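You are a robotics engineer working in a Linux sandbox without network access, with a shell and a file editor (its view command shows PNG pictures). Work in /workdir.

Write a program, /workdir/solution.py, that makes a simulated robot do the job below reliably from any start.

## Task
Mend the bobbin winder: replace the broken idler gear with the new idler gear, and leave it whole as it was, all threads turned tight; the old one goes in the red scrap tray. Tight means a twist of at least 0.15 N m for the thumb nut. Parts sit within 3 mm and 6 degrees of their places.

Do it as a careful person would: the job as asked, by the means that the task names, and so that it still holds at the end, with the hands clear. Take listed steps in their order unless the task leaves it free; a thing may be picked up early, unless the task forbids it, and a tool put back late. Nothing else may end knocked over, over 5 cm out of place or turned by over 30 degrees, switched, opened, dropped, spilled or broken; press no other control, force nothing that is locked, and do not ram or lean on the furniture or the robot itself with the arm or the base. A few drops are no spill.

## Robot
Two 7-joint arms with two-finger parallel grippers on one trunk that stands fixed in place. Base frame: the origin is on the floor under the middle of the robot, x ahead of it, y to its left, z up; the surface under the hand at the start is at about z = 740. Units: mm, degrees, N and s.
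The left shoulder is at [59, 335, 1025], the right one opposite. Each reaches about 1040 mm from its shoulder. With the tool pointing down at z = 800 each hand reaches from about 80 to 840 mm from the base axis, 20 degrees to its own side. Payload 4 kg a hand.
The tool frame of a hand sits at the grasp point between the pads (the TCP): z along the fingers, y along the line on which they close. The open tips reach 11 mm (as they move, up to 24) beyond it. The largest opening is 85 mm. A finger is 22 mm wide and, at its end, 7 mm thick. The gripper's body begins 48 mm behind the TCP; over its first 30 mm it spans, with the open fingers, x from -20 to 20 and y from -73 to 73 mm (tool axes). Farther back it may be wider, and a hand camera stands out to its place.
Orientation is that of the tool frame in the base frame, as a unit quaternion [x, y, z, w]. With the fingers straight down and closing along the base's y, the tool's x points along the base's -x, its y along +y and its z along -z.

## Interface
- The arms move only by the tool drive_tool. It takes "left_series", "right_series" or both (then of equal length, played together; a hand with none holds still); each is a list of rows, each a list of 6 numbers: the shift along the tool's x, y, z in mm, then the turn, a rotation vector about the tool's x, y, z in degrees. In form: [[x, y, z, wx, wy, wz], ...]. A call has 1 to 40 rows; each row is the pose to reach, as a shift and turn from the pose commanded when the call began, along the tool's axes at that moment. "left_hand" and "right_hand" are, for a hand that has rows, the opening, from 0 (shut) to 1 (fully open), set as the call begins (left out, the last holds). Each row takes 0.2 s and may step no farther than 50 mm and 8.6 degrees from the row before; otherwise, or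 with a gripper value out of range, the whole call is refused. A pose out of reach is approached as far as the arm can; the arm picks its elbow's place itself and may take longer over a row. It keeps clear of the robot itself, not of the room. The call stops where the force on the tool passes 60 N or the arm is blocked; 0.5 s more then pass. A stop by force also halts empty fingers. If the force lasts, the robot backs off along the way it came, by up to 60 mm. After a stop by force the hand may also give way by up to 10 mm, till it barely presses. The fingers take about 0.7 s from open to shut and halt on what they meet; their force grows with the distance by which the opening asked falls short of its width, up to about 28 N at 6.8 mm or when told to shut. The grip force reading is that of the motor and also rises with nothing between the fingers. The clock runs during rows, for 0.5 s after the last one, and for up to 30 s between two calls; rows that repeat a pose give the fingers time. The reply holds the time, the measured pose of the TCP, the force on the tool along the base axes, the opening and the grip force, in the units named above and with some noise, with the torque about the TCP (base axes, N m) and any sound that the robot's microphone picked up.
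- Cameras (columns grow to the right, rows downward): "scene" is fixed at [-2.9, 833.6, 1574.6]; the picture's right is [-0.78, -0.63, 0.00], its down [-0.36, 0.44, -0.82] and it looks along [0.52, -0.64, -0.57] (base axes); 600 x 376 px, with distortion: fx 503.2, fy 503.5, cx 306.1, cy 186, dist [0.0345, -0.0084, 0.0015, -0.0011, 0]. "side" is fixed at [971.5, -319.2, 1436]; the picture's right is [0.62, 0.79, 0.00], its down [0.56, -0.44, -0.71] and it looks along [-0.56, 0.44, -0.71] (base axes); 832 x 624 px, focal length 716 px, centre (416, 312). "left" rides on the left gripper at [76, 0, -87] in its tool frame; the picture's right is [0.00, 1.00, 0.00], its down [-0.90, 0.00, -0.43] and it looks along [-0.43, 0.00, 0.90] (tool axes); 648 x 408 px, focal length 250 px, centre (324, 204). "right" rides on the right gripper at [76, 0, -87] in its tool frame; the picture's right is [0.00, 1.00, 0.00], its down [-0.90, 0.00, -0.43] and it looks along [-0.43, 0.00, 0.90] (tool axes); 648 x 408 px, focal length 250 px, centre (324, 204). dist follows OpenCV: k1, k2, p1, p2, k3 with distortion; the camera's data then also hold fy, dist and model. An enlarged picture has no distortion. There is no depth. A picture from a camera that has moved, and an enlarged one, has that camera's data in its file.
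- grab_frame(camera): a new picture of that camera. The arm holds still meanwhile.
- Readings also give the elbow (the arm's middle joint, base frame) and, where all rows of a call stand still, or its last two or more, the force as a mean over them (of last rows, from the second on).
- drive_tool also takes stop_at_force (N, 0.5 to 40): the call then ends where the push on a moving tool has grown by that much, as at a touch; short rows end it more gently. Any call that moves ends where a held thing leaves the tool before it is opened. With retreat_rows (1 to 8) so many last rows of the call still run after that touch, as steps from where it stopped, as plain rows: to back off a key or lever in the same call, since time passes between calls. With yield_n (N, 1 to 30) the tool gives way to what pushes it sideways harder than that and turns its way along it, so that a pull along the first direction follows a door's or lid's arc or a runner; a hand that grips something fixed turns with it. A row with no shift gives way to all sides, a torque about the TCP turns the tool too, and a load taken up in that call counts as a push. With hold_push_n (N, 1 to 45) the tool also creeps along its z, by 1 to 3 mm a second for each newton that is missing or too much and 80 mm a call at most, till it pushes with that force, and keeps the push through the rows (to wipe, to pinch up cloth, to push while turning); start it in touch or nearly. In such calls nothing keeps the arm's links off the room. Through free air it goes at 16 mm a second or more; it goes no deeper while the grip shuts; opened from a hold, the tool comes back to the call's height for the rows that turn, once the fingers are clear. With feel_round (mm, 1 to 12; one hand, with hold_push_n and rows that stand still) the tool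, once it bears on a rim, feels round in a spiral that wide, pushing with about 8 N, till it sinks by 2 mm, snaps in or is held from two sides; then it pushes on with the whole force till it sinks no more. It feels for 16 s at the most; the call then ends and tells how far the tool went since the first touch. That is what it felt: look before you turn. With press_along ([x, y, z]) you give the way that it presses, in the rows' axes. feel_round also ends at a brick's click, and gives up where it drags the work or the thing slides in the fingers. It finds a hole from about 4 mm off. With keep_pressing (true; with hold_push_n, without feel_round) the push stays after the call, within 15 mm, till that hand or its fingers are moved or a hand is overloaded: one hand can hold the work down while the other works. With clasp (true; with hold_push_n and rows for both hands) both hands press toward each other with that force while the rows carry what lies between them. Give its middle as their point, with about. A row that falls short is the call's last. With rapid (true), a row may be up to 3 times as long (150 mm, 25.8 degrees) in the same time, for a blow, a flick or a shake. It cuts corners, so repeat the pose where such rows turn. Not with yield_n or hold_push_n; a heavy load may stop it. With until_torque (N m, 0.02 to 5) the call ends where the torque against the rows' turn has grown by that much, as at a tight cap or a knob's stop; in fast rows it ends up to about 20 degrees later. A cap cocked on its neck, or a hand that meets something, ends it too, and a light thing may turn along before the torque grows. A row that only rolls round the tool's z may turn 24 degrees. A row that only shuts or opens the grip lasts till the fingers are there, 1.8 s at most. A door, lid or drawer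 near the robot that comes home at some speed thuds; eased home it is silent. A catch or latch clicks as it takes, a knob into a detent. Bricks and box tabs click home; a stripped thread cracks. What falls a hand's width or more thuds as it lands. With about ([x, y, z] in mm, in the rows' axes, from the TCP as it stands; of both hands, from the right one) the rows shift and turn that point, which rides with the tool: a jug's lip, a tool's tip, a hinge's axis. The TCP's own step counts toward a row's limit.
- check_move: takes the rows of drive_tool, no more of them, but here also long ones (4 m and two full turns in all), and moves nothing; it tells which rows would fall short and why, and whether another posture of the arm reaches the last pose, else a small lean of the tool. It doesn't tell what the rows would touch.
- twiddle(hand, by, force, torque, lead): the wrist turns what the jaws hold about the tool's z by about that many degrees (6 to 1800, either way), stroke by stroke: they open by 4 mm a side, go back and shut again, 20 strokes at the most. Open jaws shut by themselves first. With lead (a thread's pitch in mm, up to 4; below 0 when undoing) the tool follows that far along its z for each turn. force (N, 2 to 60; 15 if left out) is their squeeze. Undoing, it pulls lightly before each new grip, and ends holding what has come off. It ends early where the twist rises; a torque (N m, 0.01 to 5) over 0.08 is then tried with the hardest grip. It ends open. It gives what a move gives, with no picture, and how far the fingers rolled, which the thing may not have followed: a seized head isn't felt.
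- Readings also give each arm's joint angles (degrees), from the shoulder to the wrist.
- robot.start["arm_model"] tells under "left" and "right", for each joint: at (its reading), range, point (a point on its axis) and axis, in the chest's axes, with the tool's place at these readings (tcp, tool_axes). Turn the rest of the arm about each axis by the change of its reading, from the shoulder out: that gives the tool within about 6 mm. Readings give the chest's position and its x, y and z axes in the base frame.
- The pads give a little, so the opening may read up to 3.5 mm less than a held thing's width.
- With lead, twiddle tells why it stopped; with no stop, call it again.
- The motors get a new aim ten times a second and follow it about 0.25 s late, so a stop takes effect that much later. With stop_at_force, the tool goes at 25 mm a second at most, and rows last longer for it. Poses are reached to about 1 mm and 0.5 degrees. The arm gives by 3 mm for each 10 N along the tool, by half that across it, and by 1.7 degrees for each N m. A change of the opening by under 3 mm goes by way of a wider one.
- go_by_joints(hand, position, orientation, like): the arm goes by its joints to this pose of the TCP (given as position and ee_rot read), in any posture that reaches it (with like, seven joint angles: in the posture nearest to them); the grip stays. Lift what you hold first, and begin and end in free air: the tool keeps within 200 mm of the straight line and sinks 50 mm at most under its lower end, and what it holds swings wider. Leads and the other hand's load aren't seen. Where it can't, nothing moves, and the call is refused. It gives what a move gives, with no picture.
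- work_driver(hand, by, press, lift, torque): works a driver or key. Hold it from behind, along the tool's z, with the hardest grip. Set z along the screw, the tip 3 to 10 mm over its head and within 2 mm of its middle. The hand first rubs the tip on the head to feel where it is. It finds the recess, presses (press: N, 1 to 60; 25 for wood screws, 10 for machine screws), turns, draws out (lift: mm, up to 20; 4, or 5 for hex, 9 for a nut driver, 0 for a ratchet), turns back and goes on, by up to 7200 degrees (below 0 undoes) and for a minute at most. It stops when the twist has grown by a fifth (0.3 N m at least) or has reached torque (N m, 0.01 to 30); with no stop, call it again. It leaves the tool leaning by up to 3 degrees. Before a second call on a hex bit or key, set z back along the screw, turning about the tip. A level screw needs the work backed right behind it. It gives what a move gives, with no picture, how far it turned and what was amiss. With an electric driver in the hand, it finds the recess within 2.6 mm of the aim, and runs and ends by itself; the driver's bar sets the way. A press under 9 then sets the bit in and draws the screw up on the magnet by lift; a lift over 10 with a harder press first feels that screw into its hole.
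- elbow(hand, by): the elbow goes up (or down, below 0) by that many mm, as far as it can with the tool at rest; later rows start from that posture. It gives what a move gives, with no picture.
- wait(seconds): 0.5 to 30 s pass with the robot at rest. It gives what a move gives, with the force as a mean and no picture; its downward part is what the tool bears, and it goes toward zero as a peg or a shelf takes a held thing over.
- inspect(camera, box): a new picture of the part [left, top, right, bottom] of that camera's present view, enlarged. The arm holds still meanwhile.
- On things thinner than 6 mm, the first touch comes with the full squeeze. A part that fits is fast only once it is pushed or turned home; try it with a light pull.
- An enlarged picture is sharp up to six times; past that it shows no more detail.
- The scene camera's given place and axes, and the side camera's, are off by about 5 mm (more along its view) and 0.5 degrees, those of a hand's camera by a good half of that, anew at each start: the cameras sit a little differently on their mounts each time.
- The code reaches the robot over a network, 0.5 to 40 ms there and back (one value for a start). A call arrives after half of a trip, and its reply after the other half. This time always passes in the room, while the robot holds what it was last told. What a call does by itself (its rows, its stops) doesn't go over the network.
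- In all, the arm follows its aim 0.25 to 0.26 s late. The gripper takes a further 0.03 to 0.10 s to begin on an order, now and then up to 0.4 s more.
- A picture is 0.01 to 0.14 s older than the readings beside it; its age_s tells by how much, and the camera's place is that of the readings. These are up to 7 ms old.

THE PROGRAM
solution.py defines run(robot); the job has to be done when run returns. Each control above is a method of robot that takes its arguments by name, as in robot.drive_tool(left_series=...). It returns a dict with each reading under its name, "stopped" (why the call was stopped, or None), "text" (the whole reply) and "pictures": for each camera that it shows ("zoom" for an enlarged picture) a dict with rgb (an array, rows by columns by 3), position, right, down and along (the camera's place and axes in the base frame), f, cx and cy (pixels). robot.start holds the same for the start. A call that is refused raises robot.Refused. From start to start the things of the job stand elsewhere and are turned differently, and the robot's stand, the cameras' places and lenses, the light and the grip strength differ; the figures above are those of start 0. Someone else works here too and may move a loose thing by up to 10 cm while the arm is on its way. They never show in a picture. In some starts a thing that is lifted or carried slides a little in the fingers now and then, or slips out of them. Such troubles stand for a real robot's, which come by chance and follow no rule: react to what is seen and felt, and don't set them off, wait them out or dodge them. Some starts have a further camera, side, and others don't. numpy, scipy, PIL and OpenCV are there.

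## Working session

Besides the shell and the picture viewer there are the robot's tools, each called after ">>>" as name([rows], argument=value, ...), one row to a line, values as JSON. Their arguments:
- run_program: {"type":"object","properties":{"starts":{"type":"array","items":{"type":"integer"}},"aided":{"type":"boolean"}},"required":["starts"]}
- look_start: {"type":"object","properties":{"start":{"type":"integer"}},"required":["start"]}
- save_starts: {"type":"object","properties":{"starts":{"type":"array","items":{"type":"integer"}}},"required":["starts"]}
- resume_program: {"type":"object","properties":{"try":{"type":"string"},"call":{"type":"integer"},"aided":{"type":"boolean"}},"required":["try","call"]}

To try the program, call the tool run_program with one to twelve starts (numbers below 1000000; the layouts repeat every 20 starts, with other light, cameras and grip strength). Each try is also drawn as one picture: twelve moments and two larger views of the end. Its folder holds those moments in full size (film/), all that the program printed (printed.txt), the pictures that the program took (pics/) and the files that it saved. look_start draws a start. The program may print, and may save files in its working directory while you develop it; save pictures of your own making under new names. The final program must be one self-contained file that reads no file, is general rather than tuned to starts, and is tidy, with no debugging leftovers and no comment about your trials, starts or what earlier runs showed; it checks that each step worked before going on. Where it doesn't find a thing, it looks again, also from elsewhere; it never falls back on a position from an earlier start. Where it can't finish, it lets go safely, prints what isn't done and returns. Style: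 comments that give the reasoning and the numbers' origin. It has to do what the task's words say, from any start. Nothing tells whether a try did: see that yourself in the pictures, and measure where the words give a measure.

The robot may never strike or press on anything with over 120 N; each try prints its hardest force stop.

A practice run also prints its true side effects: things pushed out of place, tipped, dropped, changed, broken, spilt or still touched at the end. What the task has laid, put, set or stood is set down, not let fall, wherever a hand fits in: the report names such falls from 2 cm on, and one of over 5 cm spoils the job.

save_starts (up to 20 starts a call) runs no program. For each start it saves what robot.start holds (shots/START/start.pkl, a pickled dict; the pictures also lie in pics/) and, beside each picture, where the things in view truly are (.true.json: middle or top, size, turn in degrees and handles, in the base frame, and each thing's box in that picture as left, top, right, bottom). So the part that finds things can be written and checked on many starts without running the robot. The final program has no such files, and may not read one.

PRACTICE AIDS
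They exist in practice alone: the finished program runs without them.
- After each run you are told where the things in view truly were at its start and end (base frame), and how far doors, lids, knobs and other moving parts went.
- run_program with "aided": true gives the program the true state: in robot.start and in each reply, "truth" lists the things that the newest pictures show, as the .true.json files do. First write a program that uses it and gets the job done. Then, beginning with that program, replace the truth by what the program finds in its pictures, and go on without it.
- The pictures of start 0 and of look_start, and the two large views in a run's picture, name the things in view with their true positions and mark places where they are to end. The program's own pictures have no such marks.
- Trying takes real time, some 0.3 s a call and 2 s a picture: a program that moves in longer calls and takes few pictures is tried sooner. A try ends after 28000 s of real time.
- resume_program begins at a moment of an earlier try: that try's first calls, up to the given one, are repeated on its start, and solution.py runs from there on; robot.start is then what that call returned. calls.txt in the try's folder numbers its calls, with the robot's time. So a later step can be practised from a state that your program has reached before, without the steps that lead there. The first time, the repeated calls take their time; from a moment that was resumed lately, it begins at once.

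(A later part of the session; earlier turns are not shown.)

```bash
cd /workdir; cat src/b_vision.py
```

```text
# ---------------------------------------------------------------- seeing

# The hand camera's nominal place on the tool, from the robot's description.
MOUNT = shift(76.2, 0, -87.5) @ turn(y=-25.5) @ turn(z=90)
# The table's wood, the grey card for the white balance.
WOOD = np.array([215., 184., 147.])
# Weights of red, green and blue by which a solid outdoes what is round it, and the least that
# it scores by them. With the tint 'any', a step of either sign in any colour counts as an edge.
TINTS = {'teal': (np.array([-1., 1., 0.]), 6), 'dark': (np.full(3, -1 / 3), -125)}
# How far (mm and degrees, one sigma) a fit may shift and turn a thing that lies still.
RESTING = (10, 10, 0, 0, 0, 10)
# From far off its height is left a little free, since the camera's is known to 3 mm only.
FAR_OFF = (10, 10, 1, 0, 0, 10)
FIXED = (0,) * 6


class View:
    """One picture of the hand camera, and what the hand hid in it."""

    def __init__(self, picture, camera, opening):
        self.camera = camera
        self.image = cv2.GaussianBlur((picture['rgb'] * camera.gains).astype(np.float32), (0, 0), .7)
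        self.size = np.array(self.image.shape[1::-1])
        axes = np.array([picture['right'], picture['down'], picture['along']]).T
        self.given = shift(*picture['position'])
        self.given[:3, :3] = Rotation.from_matrix(axes).as_matrix()
        self.tool = self.given @ inv(MOUNT)
        self.hand = hand_shape(round(opening))
        self.opening = opening  #DEV
        # cx and cy count from the picture's corner, array indices from the first pixel's middle.
        self.f, self.centre = picture['f'], np.array([picture['cx'], picture['cy']]) - .5
        self.fields = {}

    @property
    def pose(self):
        return self.given @ self.camera.error

    def project(self, points):
        """Pixels of points, and the mm that a pixel covers at each."""
        seen = apply(inv(self.pose), points)
        scale = np.maximum(seen[..., 2], 1.) / self.f
        return self.centre + seen[..., :2] / scale[..., None], scale

    def sample(self, image, pixels):
        pixels = pixels.astype(np.float32)
        return cv2.remap(image, pixels[..., 0], pixels[..., 1], cv2.INTER_LINEAR)

    def shows(self, points, others):
        """Which points are in the picture and not behind the hand or one of the others."""
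        pixels, _ = self.project(points)
        shown = ((pixels > 4) & (pixels < self.size - 5)).all(1)
        for shape, pose in [(self.hand, self.tool), *others]:
            shown[shown] = ~self.hidden(shape, pose, points[shown], .5)
        return shown

    def hidden(self, shape, pose, points, grown):
        back = inv(pose)
        eye, points = apply(back, self.pose[:3, 3]), apply(back, points)
        rays = (points - eye) / norm(points - eye, axis=1, keepdims=True)
        near = norm(np.cross(rays, shape.middle - eye), axis=1) < shape.radius + 1
        hidden = np.zeros(len(points), bool)
        if near.any():
            hidden[near] = np.any([solid.hides(eye, points[near], grown) for solid in shape.solids], 0)
        return hidden

    def outline(self, shape, pose, others):
        """Points on the shape's visible edges, their outward normals in the picture, their tints."""
        loops, eye = [], apply(inv(pose), self.pose[:3, 3])
        for solid in shape.solids:
            if solid.tint:
                corners = apply(pose, solid.showing(eye))
                hull = cv2.convexHull(self.project(corners)[0].astype(np.float32), returnPoints=False)
                loops.append((corners[hull[:, 0]], solid.tint))
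        loops += [(apply(pose, rim), 'any') for rim, facing in shape.rims if facing * (eye[2] - rim[0, 2]) > 0]
        points, normals, tints = [], [], []
        for corners, tint in loops:
            corners = np.vstack([corners, corners[:1]])
            sides = np.diff(self.project(corners)[0], axis=0)
            run = np.r_[0, np.cumsum(norm(sides, axis=1))]
            # A sample every 4 pixels, 300 on a loop at the most.
            at = np.linspace(0, run[-1], int(np.clip(run[-1] / 4, 8, 300)) + 2)[1:-1]
            along = sides[np.searchsorted(run, at) - 1]
            points.append(np.transpose([np.interp(at, run, axis) for axis in corners.T]))
            normals.append(along[:, ::-1] * [1, -1] / norm(along, axis=1, keepdims=True))
            tints += [tint] * len(at)
        points, normals, tints = np.vstack(points), np.vstack(normals), np.array(tints)
        keep = self.shows(points, others)
        keep[keep] = ~self.hidden(shape, pose, points[keep], -.4)
        return points[keep], normals[keep], tints[keep]

    def edges(self, points, normals, tints, reach):
        """How far out along each normal the likeliest edge lies (mm; nan if there is none)."""
        pixels, scale = self.project(points)
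        reach = max(reach / np.median(scale), 1.5)
        steps = span(reach + 3, .5)
        lines = pixels[:, None] + steps[:, None] * normals[:, None]
        across = normals[:, None, ::-1] * [1, -1]
        colours = sum(self.sample(self.image, lines + k * across) for k in (-1.5, 0, 1.5)) / 3
        change, inside, steps = colours[:, 2:-6] - colours[:, 6:-2], colours[:, :-10], steps[5:-5]
        strength = norm(change, axis=2) / math.sqrt(3)
        tinted = np.ones((len(points), len(steps)), bool)
        for name, (weights, least) in TINTS.items():
            strength[tints == name] = change[tints == name] @ weights
            tinted[tints == name] = inside[tints == name] @ weights > least
        before, here, after = strength[:, :-2], strength[:, 1:-1], strength[:, 2:]
        # Under 4 levels a step is grain. A near weak edge may beat a far strong one.
        merit = np.sqrt(np.abs(here)) * np.exp(-.5 * (steps / reach) ** 2)
        merit *= (here >= before) & (here > after) & (here > 4) & tinted
        best = np.arange(len(merit)), merit.argmax(1)
        bend = np.minimum(before[best] - 2 * here[best] + after[best], -1e-6)
        offset = steps[best[1]] + .25 * (before[best] - after[best]) / bend
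        return np.where(merit[best] > 0, offset * scale, np.nan)

    def directions(self, blur):
        """Cosine and sine of twice the edges' direction, fading to 0 where there is no edge."""
        if blur not in self.fields:
            smooth = cv2.GaussianBlur(self.image, (0, 0), blur)
            down, right = np.gradient(smooth * blur, axis=(0, 1))
            xx, yy, xy = (right * right).sum(2), (down * down).sum(2), (right * down).sum(2)
            self.fields[blur] = np.dstack([xx - yy, 2 * xy]) / (xx + yy + 60)[..., None]
        return self.fields[blur]

    def colour(self, name):
        """The pixels of a colour class, by hue (degrees), saturation and brightness."""
        hue, strong, bright = cv2.split(cv2.cvtColor(self.image, cv2.COLOR_RGB2HSV))
        bright = bright / np.percentile(bright, 70)
        return {'teal': (hue > 150) & (hue < 200) & (strong > .25) & (bright > .2),
                'blue': (hue > 200) & (hue < 250) & (strong > .22) & (bright > .2),
                'red': (abs(wrap(hue)) < 14) & (strong > .48) & (bright > .2),
                'orange': (hue > 24) & (hue < 56) & (strong > .55) & (bright > .2),
                'pale': (strong < .16) & (bright > .6),
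                'dark': (strong < .25) & (bright < .55)}[name]


def vote(view, shape, pose, shifts, others):
    """The shift of a pose that lays most of its outline along edges, and how well it does."""
    points, normals, _ = view.outline(shape, pose, others)
    if len(points) < 12:
        return 0., pose
    every = len(points) // 150 + 1
    points, (across, down) = points[::every], normals[::every].T
    pixels, scale = view.project(points + shifts[:, None])
    # The blur bridges the gap between one shift and the next.
    gap = norm(shifts[1] - shifts[0]) if len(shifts) > 1 else .5
    field = view.sample(view.directions(max(1, round(.6 * gap / scale[0].mean()))), pixels)
    merit = (field[..., 0] * (across ** 2 - down ** 2) + field[..., 1] * 2 * across * down).mean(1)
    return merit.max(), shift(*shifts[merit.argmax()]) @ pose


def refine(views, shape, start, freedom, others, axes=np.eye(3), mount=FIXED, reaches=(1.5, 1.5, 1., .6, .4)):
    """Fit a pose to the edges by least squares, with the camera's mount if that is free.

    Returns the pose and the share of its outline that lies on an edge in the worst view.
    """
    camera, error = views[0].camera, views[0].camera.error
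    pose, change = start, np.zeros(12)
    prior = np.diag(np.maximum(np.r_[freedom, mount], 1e-4) ** -2.)
    for reach in reaches:
        slopes, gaps, pixel, shares = [], [], [], []
        for view in views:
            points, normals, tints = view.outline(shape, pose, others)
            if len(points) < 12:
                return start, 0.
            gap, scale = view.edges(points, normals, tints, reach), view.project(points)[1]
            shares.append(np.mean(np.abs(gap) < np.maximum(.35, .8 * scale)))
            seen = apply(inv(view.pose), points)
            pull = np.c_[normals, -(normals * seen[:, :2]).sum(1) / seen[:, 2]]
            world = pull @ view.pose[:3, :3].T
            slope = np.c_[world @ axes, np.radians(np.cross(points - pose[:3, 3], world) @ axes),
                          -pull, -np.radians(np.cross(seen, pull))]
            found = np.isfinite(gap)
            slopes.append(slope[found])
            gaps.append(gap[found])
            pixel.append(scale[found])
        slopes, gaps, pixel = np.vstack(slopes), np.concatenate(gaps), np.concatenate(pixel)
        step = np.zeros(12)
        for _ in range(4):
            # Neighbouring samples err alike, so each counts as good to 0.5 mm only.
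            stray = (gaps - slopes @ step) / np.maximum(reach / 3, .4 * pixel)
            weighted = slopes.T / ((1 + stray ** 2) * np.maximum(.5, pixel) ** 2)
            step = np.linalg.solve(weighted @ slopes + prior, weighted @ gaps - prior @ change)
        change += step
        pose = moved_to(turn(*axes @ change[3:6]) @ start, start[:3, 3] + axes @ change[:3])
        if any(mount):
            camera.error = error @ as_pose(change[6:])
    return pose, min(shares)


def locate(view, shape, guesses, shifts, freedom, others, axes=np.eye(3)):
    """The best fit of a shape near the guessed poses (the likeliest first), and its share of edges."""
    votes = sorted((vote(view, shape, guess, shifts, others) for guess in guesses), key=lambda v: -v[0])
    starts = [guesses[0]] + [pose for _, pose in votes[:3]]
    fits = [refine([view], shape, pose, freedom, others, axes) for pose in starts]
    best = max(fits, key=lambda fit: fit[1])
    DEV.fit(view, shape, guesses, shifts, freedom, others, axes, best)  #DEV
    return best


class Camera:
    """The left hand's camera, with the error of its mount and its white balance."""

    def __init__(self, robot, arm):
        self.robot, self.arm = robot, arm
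        self.error, self.gains = np.eye(4), np.ones(3)
        # The wood fills most of the upper half of the first picture; the hand is in the lower.
        self.wide = View(robot.start['pictures']['left'], self, 85)

    def balance(self):
        rgb = self.robot.grab_frame(camera='left')['pictures']['left']['rgb']
        rows, columns = rgb.shape[:2]
        wood = np.median(rgb[rows // 5:rows // 2, columns // 6:-columns // 6].reshape(-1, 3), axis=0)
        self.gains = WOOD / np.maximum(wood, 1)

    def look(self, points=None):
        """A new picture: the whole view, or enlarged round some points."""
        if points is None:
            picture = self.robot.grab_frame(camera='left')['pictures']['left']
        else:
            self.wide.given = self.arm.pose @ MOUNT
            pixels, size = self.wide.project(points)[0], self.wide.size
            low, high = np.clip(pixels.min(0), 0, size), np.clip(pixels.max(0), 0, size)
            # Enlarging more than six times shows nothing new.
            half = size / 2 * np.clip(((high - low) / size).max(), 1 / 6, 1)
            middle = np.clip((low + high) / 2, half, size - half)
            box = [int(round(side)) for side in (*(middle - half), *(middle + half))]
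            picture = self.robot.inspect(camera='left', box=box)['pictures']['zoom']
        view = View(picture, self, self.arm.opening)
        DEV.shot(view)  #DEV
        self.arm.believe(view.tool)
        return view
```

```bash
cd /workdir; cat src/c_arm.py
```

```text
# ---------------------------------------------------------------- moving

FULL_OPENING = 85.


class Arm:
    """One arm. Rows count from the pose last commanded, so that is kept track of as the aim."""

    def __init__(self, robot, side):
        self.robot, self.side, self.reply = robot, side, robot.start
        joint = np.array(robot.start['arm_model'][side]['point'][1])
        self.shoulder = np.array(robot.start['chest position']) + joint @ np.array(robot.start['chest axes'])
        self.offset = np.zeros(3)
        self.aim = self.pose

    def read(self, name):
        return np.array(self.reply[f'{self.side}_{name}'], float)

    @property
    def opening(self):
        return float(np.clip(self.read('opening'), 0, FULL_OPENING))

    @property
    def pose(self):
        pose = shift(*self.read('position') + self.offset)
        pose[:3, :3] = Rotation.from_quat(self.read('ee_rot')).as_matrix()
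        return pose

    def believe(self, pose):
        """Tie the readings to the tool's place in the newest picture; they differ by some 0.3 mm."""
        change = (pose - self.pose)[:3, 3]
        self.offset, self.aim = self.offset + change, shift(*change) @ self.aim

    def trust(self, share):
        """Move the aim by a share toward the measured pose, so that a lasting error is made up for."""
        self.aim = self.aim @ as_pose(share * as_row(inv(self.aim) @ self.pose))

    def easy_yaw(self, place):
        """The yaw at which the last joint is in the middle of its range, elbow up."""
        x, y = (place - self.shoulder)[:2]
        return 172 + 1.15 * math.degrees(math.atan2(y, x))

    def yaw(self, pose):
        """A pose's yaw, counted so that turning to it never crosses the last joint's stop."""
        easy = self.easy_yaw(pose[:3, 3])
        return easy + wrap(heading(pose) - easy)

    def reaches(self, pose):
        """The wrist lies 310 behind the TCP; the arm's links of 421 and 314 span 243 to 735."""
        stretch = norm(apply(pose, (0, 0, -310)) - self.shoulder)
        return 290 < stretch < 708 and abs(self.yaw(pose) - self.easy_yaw(pose[:3, 3])) < 155

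    def between(self, start, end, step, swing):
        """Poses from start (left out) to end, at most step mm and swing degrees apart."""
        yaw = self.yaw(end) - self.yaw(start)
        rest = as_row(inv(start) @ turn(z=-yaw) @ end)[3:]
        count = math.ceil(max(apart(start, end) / step, (abs(yaw) + norm(rest)) / swing, 1))
        return [moved_to(turn(z=yaw * t) @ start @ turn(*rest * t), start[:3, 3] * (1 - t) + end[:3, 3] * t)
                for t in np.arange(1, count + 1) / count]

    def drive(self, rows, opening=None, **options):
        """One call of drive_tool; returns why it stopped, or None."""
        rows = np.asarray(rows, float)
        options[f'{self.side}_series'] = rows.tolist()
        if opening is not None:
            options[f'{self.side}_hand'] = opening / FULL_OPENING
        self.reply = self.robot.drive_tool(**options)
        self.aim = self.aim @ as_pose(rows[-1])
        DEV.err(self)  #DEV
        # A stop or a push leaves the commanded pose where the tool got to.
        reset = self.reply['stopped'] or 'hold_push_n' in options or apart(self.aim, self.pose) > 8
        self.trust(1 if reset else .25)
        return self.reply['stopped']

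    def follow(self, poses, step=40., swing=8., pause=0, **options):
        """Go through the poses, after that many still rows; returns why it stopped, or None."""
        way = [self.aim] * pause
        for start, end in zip([self.aim, *poses], poses):
            way += self.between(start, end, step, swing)
        for first in range(0, len(way), 40):
            back = inv(self.aim)
            stopped = self.drive([as_row(back @ pose) for pose in way[first:first + 40]], **options)
            if stopped:
                return stopped
        return None

    def rise(self, height, **options):
        """Go straight up, or down if below 0; returns why it stopped, or None."""
        return self.follow([shift(z=height) @ self.aim], **options)

    def settle(self, goal):
        """Nudge the tool onto a pose. The joints move in steps, which leave it about 1 mm off."""
        for _ in range(3):
            if norm(as_row(inv(self.pose) @ goal)[:2]) < .55:
                break
            self.trust(.5)
            self.follow([goal])
        DEV.note('   settled', _, as_row(inv(self.pose) @ goal))  #DEV

    def set_fingers(self, opening):
        self.drive([np.zeros(6)] * 2, opening)

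    def unwind(self, goal, joints):
        """Go to a pose high in free air in a known posture, whatever posture the arm is in."""
        try:
            self.reply = self.robot.go_by_joints(
                hand=self.side, position=goal[:3, 3].tolist(), like=list(joints),
                orientation=Rotation.from_matrix(goal[:3, :3]).as_quat().tolist())
            self.aim = self.pose
        except self.robot.Refused:
            DEV.note('go_by_joints refused')  #DEV
            self.follow([moved_to(self.aim, goal[:3, 3])])
        DEV.note('unwound', self.side, self.read('position'), self.read('joint angles'))  #DEV
```

```bash
cd /workdir; cat src/d_bench.py
```

```text
# ---------------------------------------------------------------- the things on the table

# The table seen from above, in cells of 2 mm.
CELL, CORNER = 2., np.array([0., -600.])
CELLS = (grid(np.arange(550), np.arange(750)) * CELL + CORNER).reshape(550, 750, 2)


def cells_of(points):
    return np.clip(np.round((points[..., :2] - CORNER) / CELL), 0, np.array(CELLS.shape[:2]) - 1).astype(np.int32)


def rested(pose, shape, height):
    """The pose, moved up or down till the shape's lowest point is at that height."""
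    return shift(z=height - apply(pose, shape.points)[:, 2].min()) @ pose


class Thing:
    """Something to keep track of. Its pose is kept relative to what carries it.

    area: mm2 of its colour seen from above; period: the turn after which it looks the same;
    sure: the share of its outline that has to be found; rest: how it lies on a flat surface.
    """

    def __init__(self, name, shape, colour, area, period, sure, rest=np.eye(4)):
        self.name, self.shape, self.colour, self.area = name, shape, colour, area
        self.period, self.sure, self.rest = period, sure, rest
        self.carrier = self.local = None

    @property
    def pose(self):
        """Where it is, or None if that isn't known yet."""
        if self.carrier is None:
            return self.local
        return None if self.carrier.pose is None else self.carrier.pose @ self.local

    def twists(self, pose):
        """A pose, then the same turned by up to 6.4 degrees: half the pitch of a gear's teeth."""
        return [moved_to(turn(z=angle) @ pose, pose[:3, 3])
                for angle in (0, 3.2, -3.2, 6.4, -6.4) if abs(angle) < self.period / 2]

    def put(self, pose, carrier=None):
        self.carrier = carrier
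        self.local = pose if carrier is None else inv(carrier.pose) @ pose


class Part(Thing):
    """A part of the winder.

    seat: its place on the bed; pin: the top of what it slides onto; width: where it is gripped;
    tips: the height over its underside to which the fingers reach down; yaw: the tool's on the bed.
    """

    def __init__(self, *thing, seat, pin, width, tips, yaw, **more):
        super().__init__(*thing, **more)
        self.seat, self.pin, self.width, self.tips, self.yaw = seat, pin, width, tips, yaw
        self.round = self.period < 180
        # The room to leave under it when it is carried, in case it slides and tips in the fingers.
        self.sag = 13 + .15 * self.shape.radius

    @property
    def open(self):
        """The opening that leaves 4.5 mm on each side."""
        return self.width + 9


class Bench:
    """What is where, and how to find it in a picture."""

    def __init__(self, arm, camera):
        self.arm, self.camera = arm, camera
        # The rough height that the task gives, till it is felt.
        self.table = 740.
        self.leaflet = np.zeros(CELLS.shape[:2], np.float32)
        self.bed = Thing('winder', BED, 'teal', 12000, 180, .5)
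        self.tray = Thing('red tray', TRAY, 'red', 9800, 180, .5)
        self.dish = Thing('blue dish', TRAY, 'blue', 9800, 180, .5)
        # The crank's hub is gripped with the knob away from the camera. Laid down, it tips
        # onto the end of its arm. The others are gripped across the row of gears.
        self.crank = Part('crank', CRANK, 'pale', 600, 360, .45, rest=turn(x=31.7),
                          seat=shift(DRIVE, 0, 56), pin=65, width=22, tips=5, yaw=270)
        self.plate = Part('bridge plate', PLATE, 'pale', 4400, 360, .5,
                          seat=shift(-1, 0, 46), pin=72, width=26, tips=-8, yaw=180)
        self.nuts = [Part('thumb nut', NUT, 'dark', 550, 3, .5,
                          seat=shift(x, 0, 54), pin=66, width=23, tips=1.5, yaw=270) for x in STUDS]
        self.old, self.new = (Part(name, GEAR, colour, 1400, TOOTH, sure,
                                   seat=shift(PIN, 0, 22), pin=39.5, width=22, tips=11, yaw=180)
                              for name, colour, sure in (('broken gear', 'orange', .35), ('new gear', 'pale', .45)))
        self.things = [self.bed, self.tray, self.dish, self.crank, self.plate, *self.nuts, self.old, self.new]
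        for part in (self.crank, self.plate, *self.nuts, self.old):
            part.carrier, part.local = self.bed, part.seat

    def known(self, *but):
        return [thing for thing in self.things if thing not in but and thing.pose is not None]

    def laden(self, thing):
        """A thing's shape with the parts that it carries, which hide some of its outline."""
        riders = [Solid(apply(part.local, solid.points)) for part in self.things if part.carrier is thing
                  for solid in part.shape.solids]
        return Shape(thing.shape.solids + riders, thing.shape.rims) if riders else thing.shape

    def others(self, thing):
        return [(other.shape, other.pose) for other in self.known(thing) if other.carrier is not thing]

    def heights(self, margin, *but):
        """How high things stand in each cell or within the margin of it; held things left out."""
        bodies = [apply(thing.pose, solid.points) for thing in self.known(*but) if thing.carrier is not self.arm
                  for solid in thing.shape.solids]
        top = np.zeros_like(self.leaflet)
        for body in sorted(bodies, key=lambda points: points[:, 2].max()):
            cv2.fillConvexPoly(top, cv2.convexHull(cells_of(body)[:, ::-1].copy()), body[:, 2].max() - self.table)
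        kernel = np.ones((2 * round(margin / CELL) + 1,) * 2, np.uint8)
        return cv2.dilate(np.maximum(top, self.leaflet), kernel) + self.table

    def from_above(self, view, mask, height):
        """A mask of a picture, laid out in cells as if all it shows were at that height."""
        pixels, _ = view.project(np.dstack([CELLS, np.full(CELLS.shape[:2], self.table + height)]))
        return view.sample(mask.astype(np.float32), np.clip(pixels, -9, 9999)) > .5

    def unexplained(self, view, colour, thing=None):
        """The pixels of a colour, but for those of the hand and of other known parts."""
        mask = view.colour(colour).astype(np.uint8)
        bodies = [(view.tool, solid) for solid in view.hand.solids]
        for other in self.known(thing):
            if other.carrier is thing is not None:
                continue
            # A part may lie on the bed's slab or in a tray, so these stay open to view.
            bodies += [(other.pose, solid) for solid in other.shape.solids[not isinstance(other, Part):]]
        for pose, solid in bodies:
            pixels = np.clip(view.project(apply(pose, solid.points))[0], -9999, 9999)
            hull = cv2.convexHull(pixels.round().astype(np.int32))
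            cv2.fillConvexPoly(mask, hull, 0)
            cv2.polylines(mask, [hull], True, 0, 5)
        return mask

    def map_leaflet(self, view):
        """Note the room taken by the leaflet: a big white sheet that leans back at 57 degrees."""
        sheet = self.from_above(view, self.unexplained(view, 'pale'), 0)
        # It stands at the back; white things behind the camera are walls.
        sheet[CELLS[..., 0] < view.pose[0, 3] + 100] = False
        self.leaflet[:] = 0
        _, labels, stats, _ = cv2.connectedComponentsWithStats(sheet.astype(np.uint8))
        for label in np.flatnonzero(stats[1:, cv2.CC_STAT_AREA] * CELL ** 2 > 12000) + 1:
            foot = np.where(labels == label, CELLS[..., 0], 1e4).min(0)
            # The fingers hide its corners, so it is taken as 50 mm wider on each side.
            foot = minimum_filter1d(foot, round(100 / CELL))
            self.leaflet = np.maximum(self.leaflet, np.clip((CELLS[..., 0] - foot) * 1.55, 0, 270), dtype=np.float32)

    def blobs(self, thing, view):
        """Where there are patches of a thing's colour and about its size, the likeliest first."""
        patch = self.from_above(view, self.unexplained(view, thing.colour, thing), 12) & (self.leaflet < 30)
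        # The plate cuts the bed's colour in two, so patches near each other are joined.
        reach = np.ones((2 * round(thing.shape.radius / 8 / CELL) + 1,) * 2, np.uint8)
        count, labels = cv2.connectedComponents(cv2.dilate(patch.astype(np.uint8), reach))
        share = np.bincount(labels[patch], minlength=count) * CELL ** 2 / thing.area
        likely = sorted(np.flatnonzero((share > .2) & (share < 3)), key=lambda label: abs(math.log(share[label])))
        return [CELLS[patch & (labels == label)].mean(0) for label in likely[:4]]

    def support(self, place, thing):
        """What a thing would lie on at a place (None for the table), and at what height."""
        for other, half, height in ((self.bed, (95, 48), BED_TOP), (self.tray, (50, 40), TRAY_FLOOR),
                                    (self.dish, (50, 40), TRAY_FLOOR)):
            if other in self.known(thing) and (abs(apply(inv(other.pose), (*place, 0))[:2]) < half).all():
                return other, self.table + height
        return None, self.table

    def look_at(self, shape, pose, slack):
        """An enlarged picture of a shape and that many mm round it."""
        points = apply(pose, shape.points)
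        return self.camera.look((points[::3, None] + grid((-slack, slack), (-slack, slack), (0,))).reshape(-1, 3))

    def spot(self, thing, view):
        """Look closer at each patch of a thing's colour till its outline fits. True if it does."""
        gap = np.clip(thing.shape.radius / 30, .6, 2.5)
        shifts = grid(span(12.5 * gap, gap), span(12.5 * gap, gap), (0,))
        for place in self.blobs(thing, view):
            carrier, height = self.support(place, thing)
            centred = thing.rest @ shift(*-thing.shape.middle)
            guesses = [rested(shift(*place) @ turn(z=yaw) @ centred, thing.shape, height)
                       for yaw in np.arange(0, thing.period, 3.3)]
            size = thing.shape.radius + 12.5 * gap
            close = self.camera.look(grid((-size, size), (-size, size), (0,)) + (*place, height + 10))
            pose, share = locate(close, self.laden(thing), guesses, shifts, FAR_OFF, self.others(thing))
            if share > thing.sure:
                pose = rested(pose, thing.shape, height)
                if thing is self.bed:
                    pose = self.right_way_round(close, pose)
                thing.put(pose, carrier)
                return True
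        return False

    def right_way_round(self, view, pose):
        """The bed's outline fits both ways; the big drive gear covers the teal at one end only."""
        teal = view.colour('teal').astype(np.float32)
        face = np.vstack([ring(radius, 32, DRIVE) for radius in (20, 24)])
        face = face[face[:, 0] < DRIVE - 5]

        def bare(way):
            return view.sample(teal, view.project(apply(way, face))[0][None]).mean()
        DEV.note('   brass', bare(pose), bare(pose @ turn(z=180)))  #DEV
        return min((pose, pose @ turn(z=180)), key=bare)

    def check(self, thing, slack=6.):
        """Measure a thing anew if it is within slack mm of where it was. True if it is."""
        view = self.look_at(thing.shape, thing.pose, slack + 3)
        shifts = grid(span(slack, slack / 11), span(slack, slack / 11), (0,))
        pose, share = locate(view, self.laden(thing), thing.twists(thing.pose), shifts, RESTING, self.others(thing))
        if share > thing.sure:
            thing.put(pose, thing.carrier)
        return share > thing.sure

    def height_on_pin(self, part):
        """How far over its seat a part stands on its pin, as seen; None if it isn't there."""
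        seat = self.bed.pose @ part.seat
        view = self.look_at(part.shape, seat, 8)
        # The holes leave a part some 0.4 mm of play on its pin.
        pose, share = locate(view, part.shape, part.twists(seat), grid((0,), (0,), np.arange(-1, 14, .7)),
                             (.3, .3, 5, 0, 0, 5), self.others(part))
        if share < part.sure:
            return None
        part.put(pose, self.bed)
        return pose[2, 3] - seat[2, 3]

    def measure_grip(self, part):
        """Measure how a part sits in the fingers that have just shut on it.

        One picture hardly tells a shift along the line of sight, but the part's height is known.
        """
        view, axes = self.look_at(part.shape, part.pose, 6), self.arm.pose[:3, :3]
        pose, share = locate(view, part.shape, part.twists(part.pose), grid(span(3, .5), span(1, .5), (0,)) @ axes.T,
                             (2, 1, .1, .1, .2, 5), [], axes)
        DEV.note('   gripped at', part.name, 'share', share, 'change', as_row(inv(self.arm.pose) @ pose @ inv(part.local)), 'local', DEV.pose(inv(self.arm.pose) @ pose)); DEV.truth(part.name.split()[-1])  #DEV
        if share > part.sure:
            part.put(pose, self.arm)

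    def has_slid(self, part):
        """Whether a part has slid in the fingers; if so its new place there is measured.

        Between flat pads it can only shift along the tool's x and z and turn about its y.
        """
        view, tool = self.look_at(part.shape, part.pose, 12), self.arm.pose
        axes, pads = tool[:3, :3], tool @ shift(z=fingertips(part.width) - 6)
        _, before = refine([view], part.shape, part.pose, (.3, .3, .3, .3, .5, 1), [], axes, reaches=(.6, .4))
        guesses = [pads @ turn(y=angle) @ inv(pads) @ part.pose for angle in sorted(span(24, 4), key=abs)]
        shifts = grid(span(6, .75), (0,), np.arange(-2, 16, .75)) @ axes.T
        pose, share = locate(view, part.shape, guesses, shifts, (1, .3, 3, .3, 3, 1), [], axes)
        (old, scale), (new, _) = (view.project(apply(way, part.shape.points)) for way in (part.pose, pose))
        DEV.note('   in hand', part.name, 'moved', (norm(new - old, axis=1) * scale).max(), 'before', before, 'share', share, 'change', as_row(inv(pads) @ pose @ inv(part.pose) @ pads)); DEV.truth(part.name.split()[-1])  #DEV
        # A fit scatters along the line of sight, so only what moves in the picture counts.
        slid = share > max(part.sure, before + .1) and (norm(new - old, axis=1) * scale).max() > 1.8
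        if slid:
            part.put(pose, self.arm)
        return slid
```

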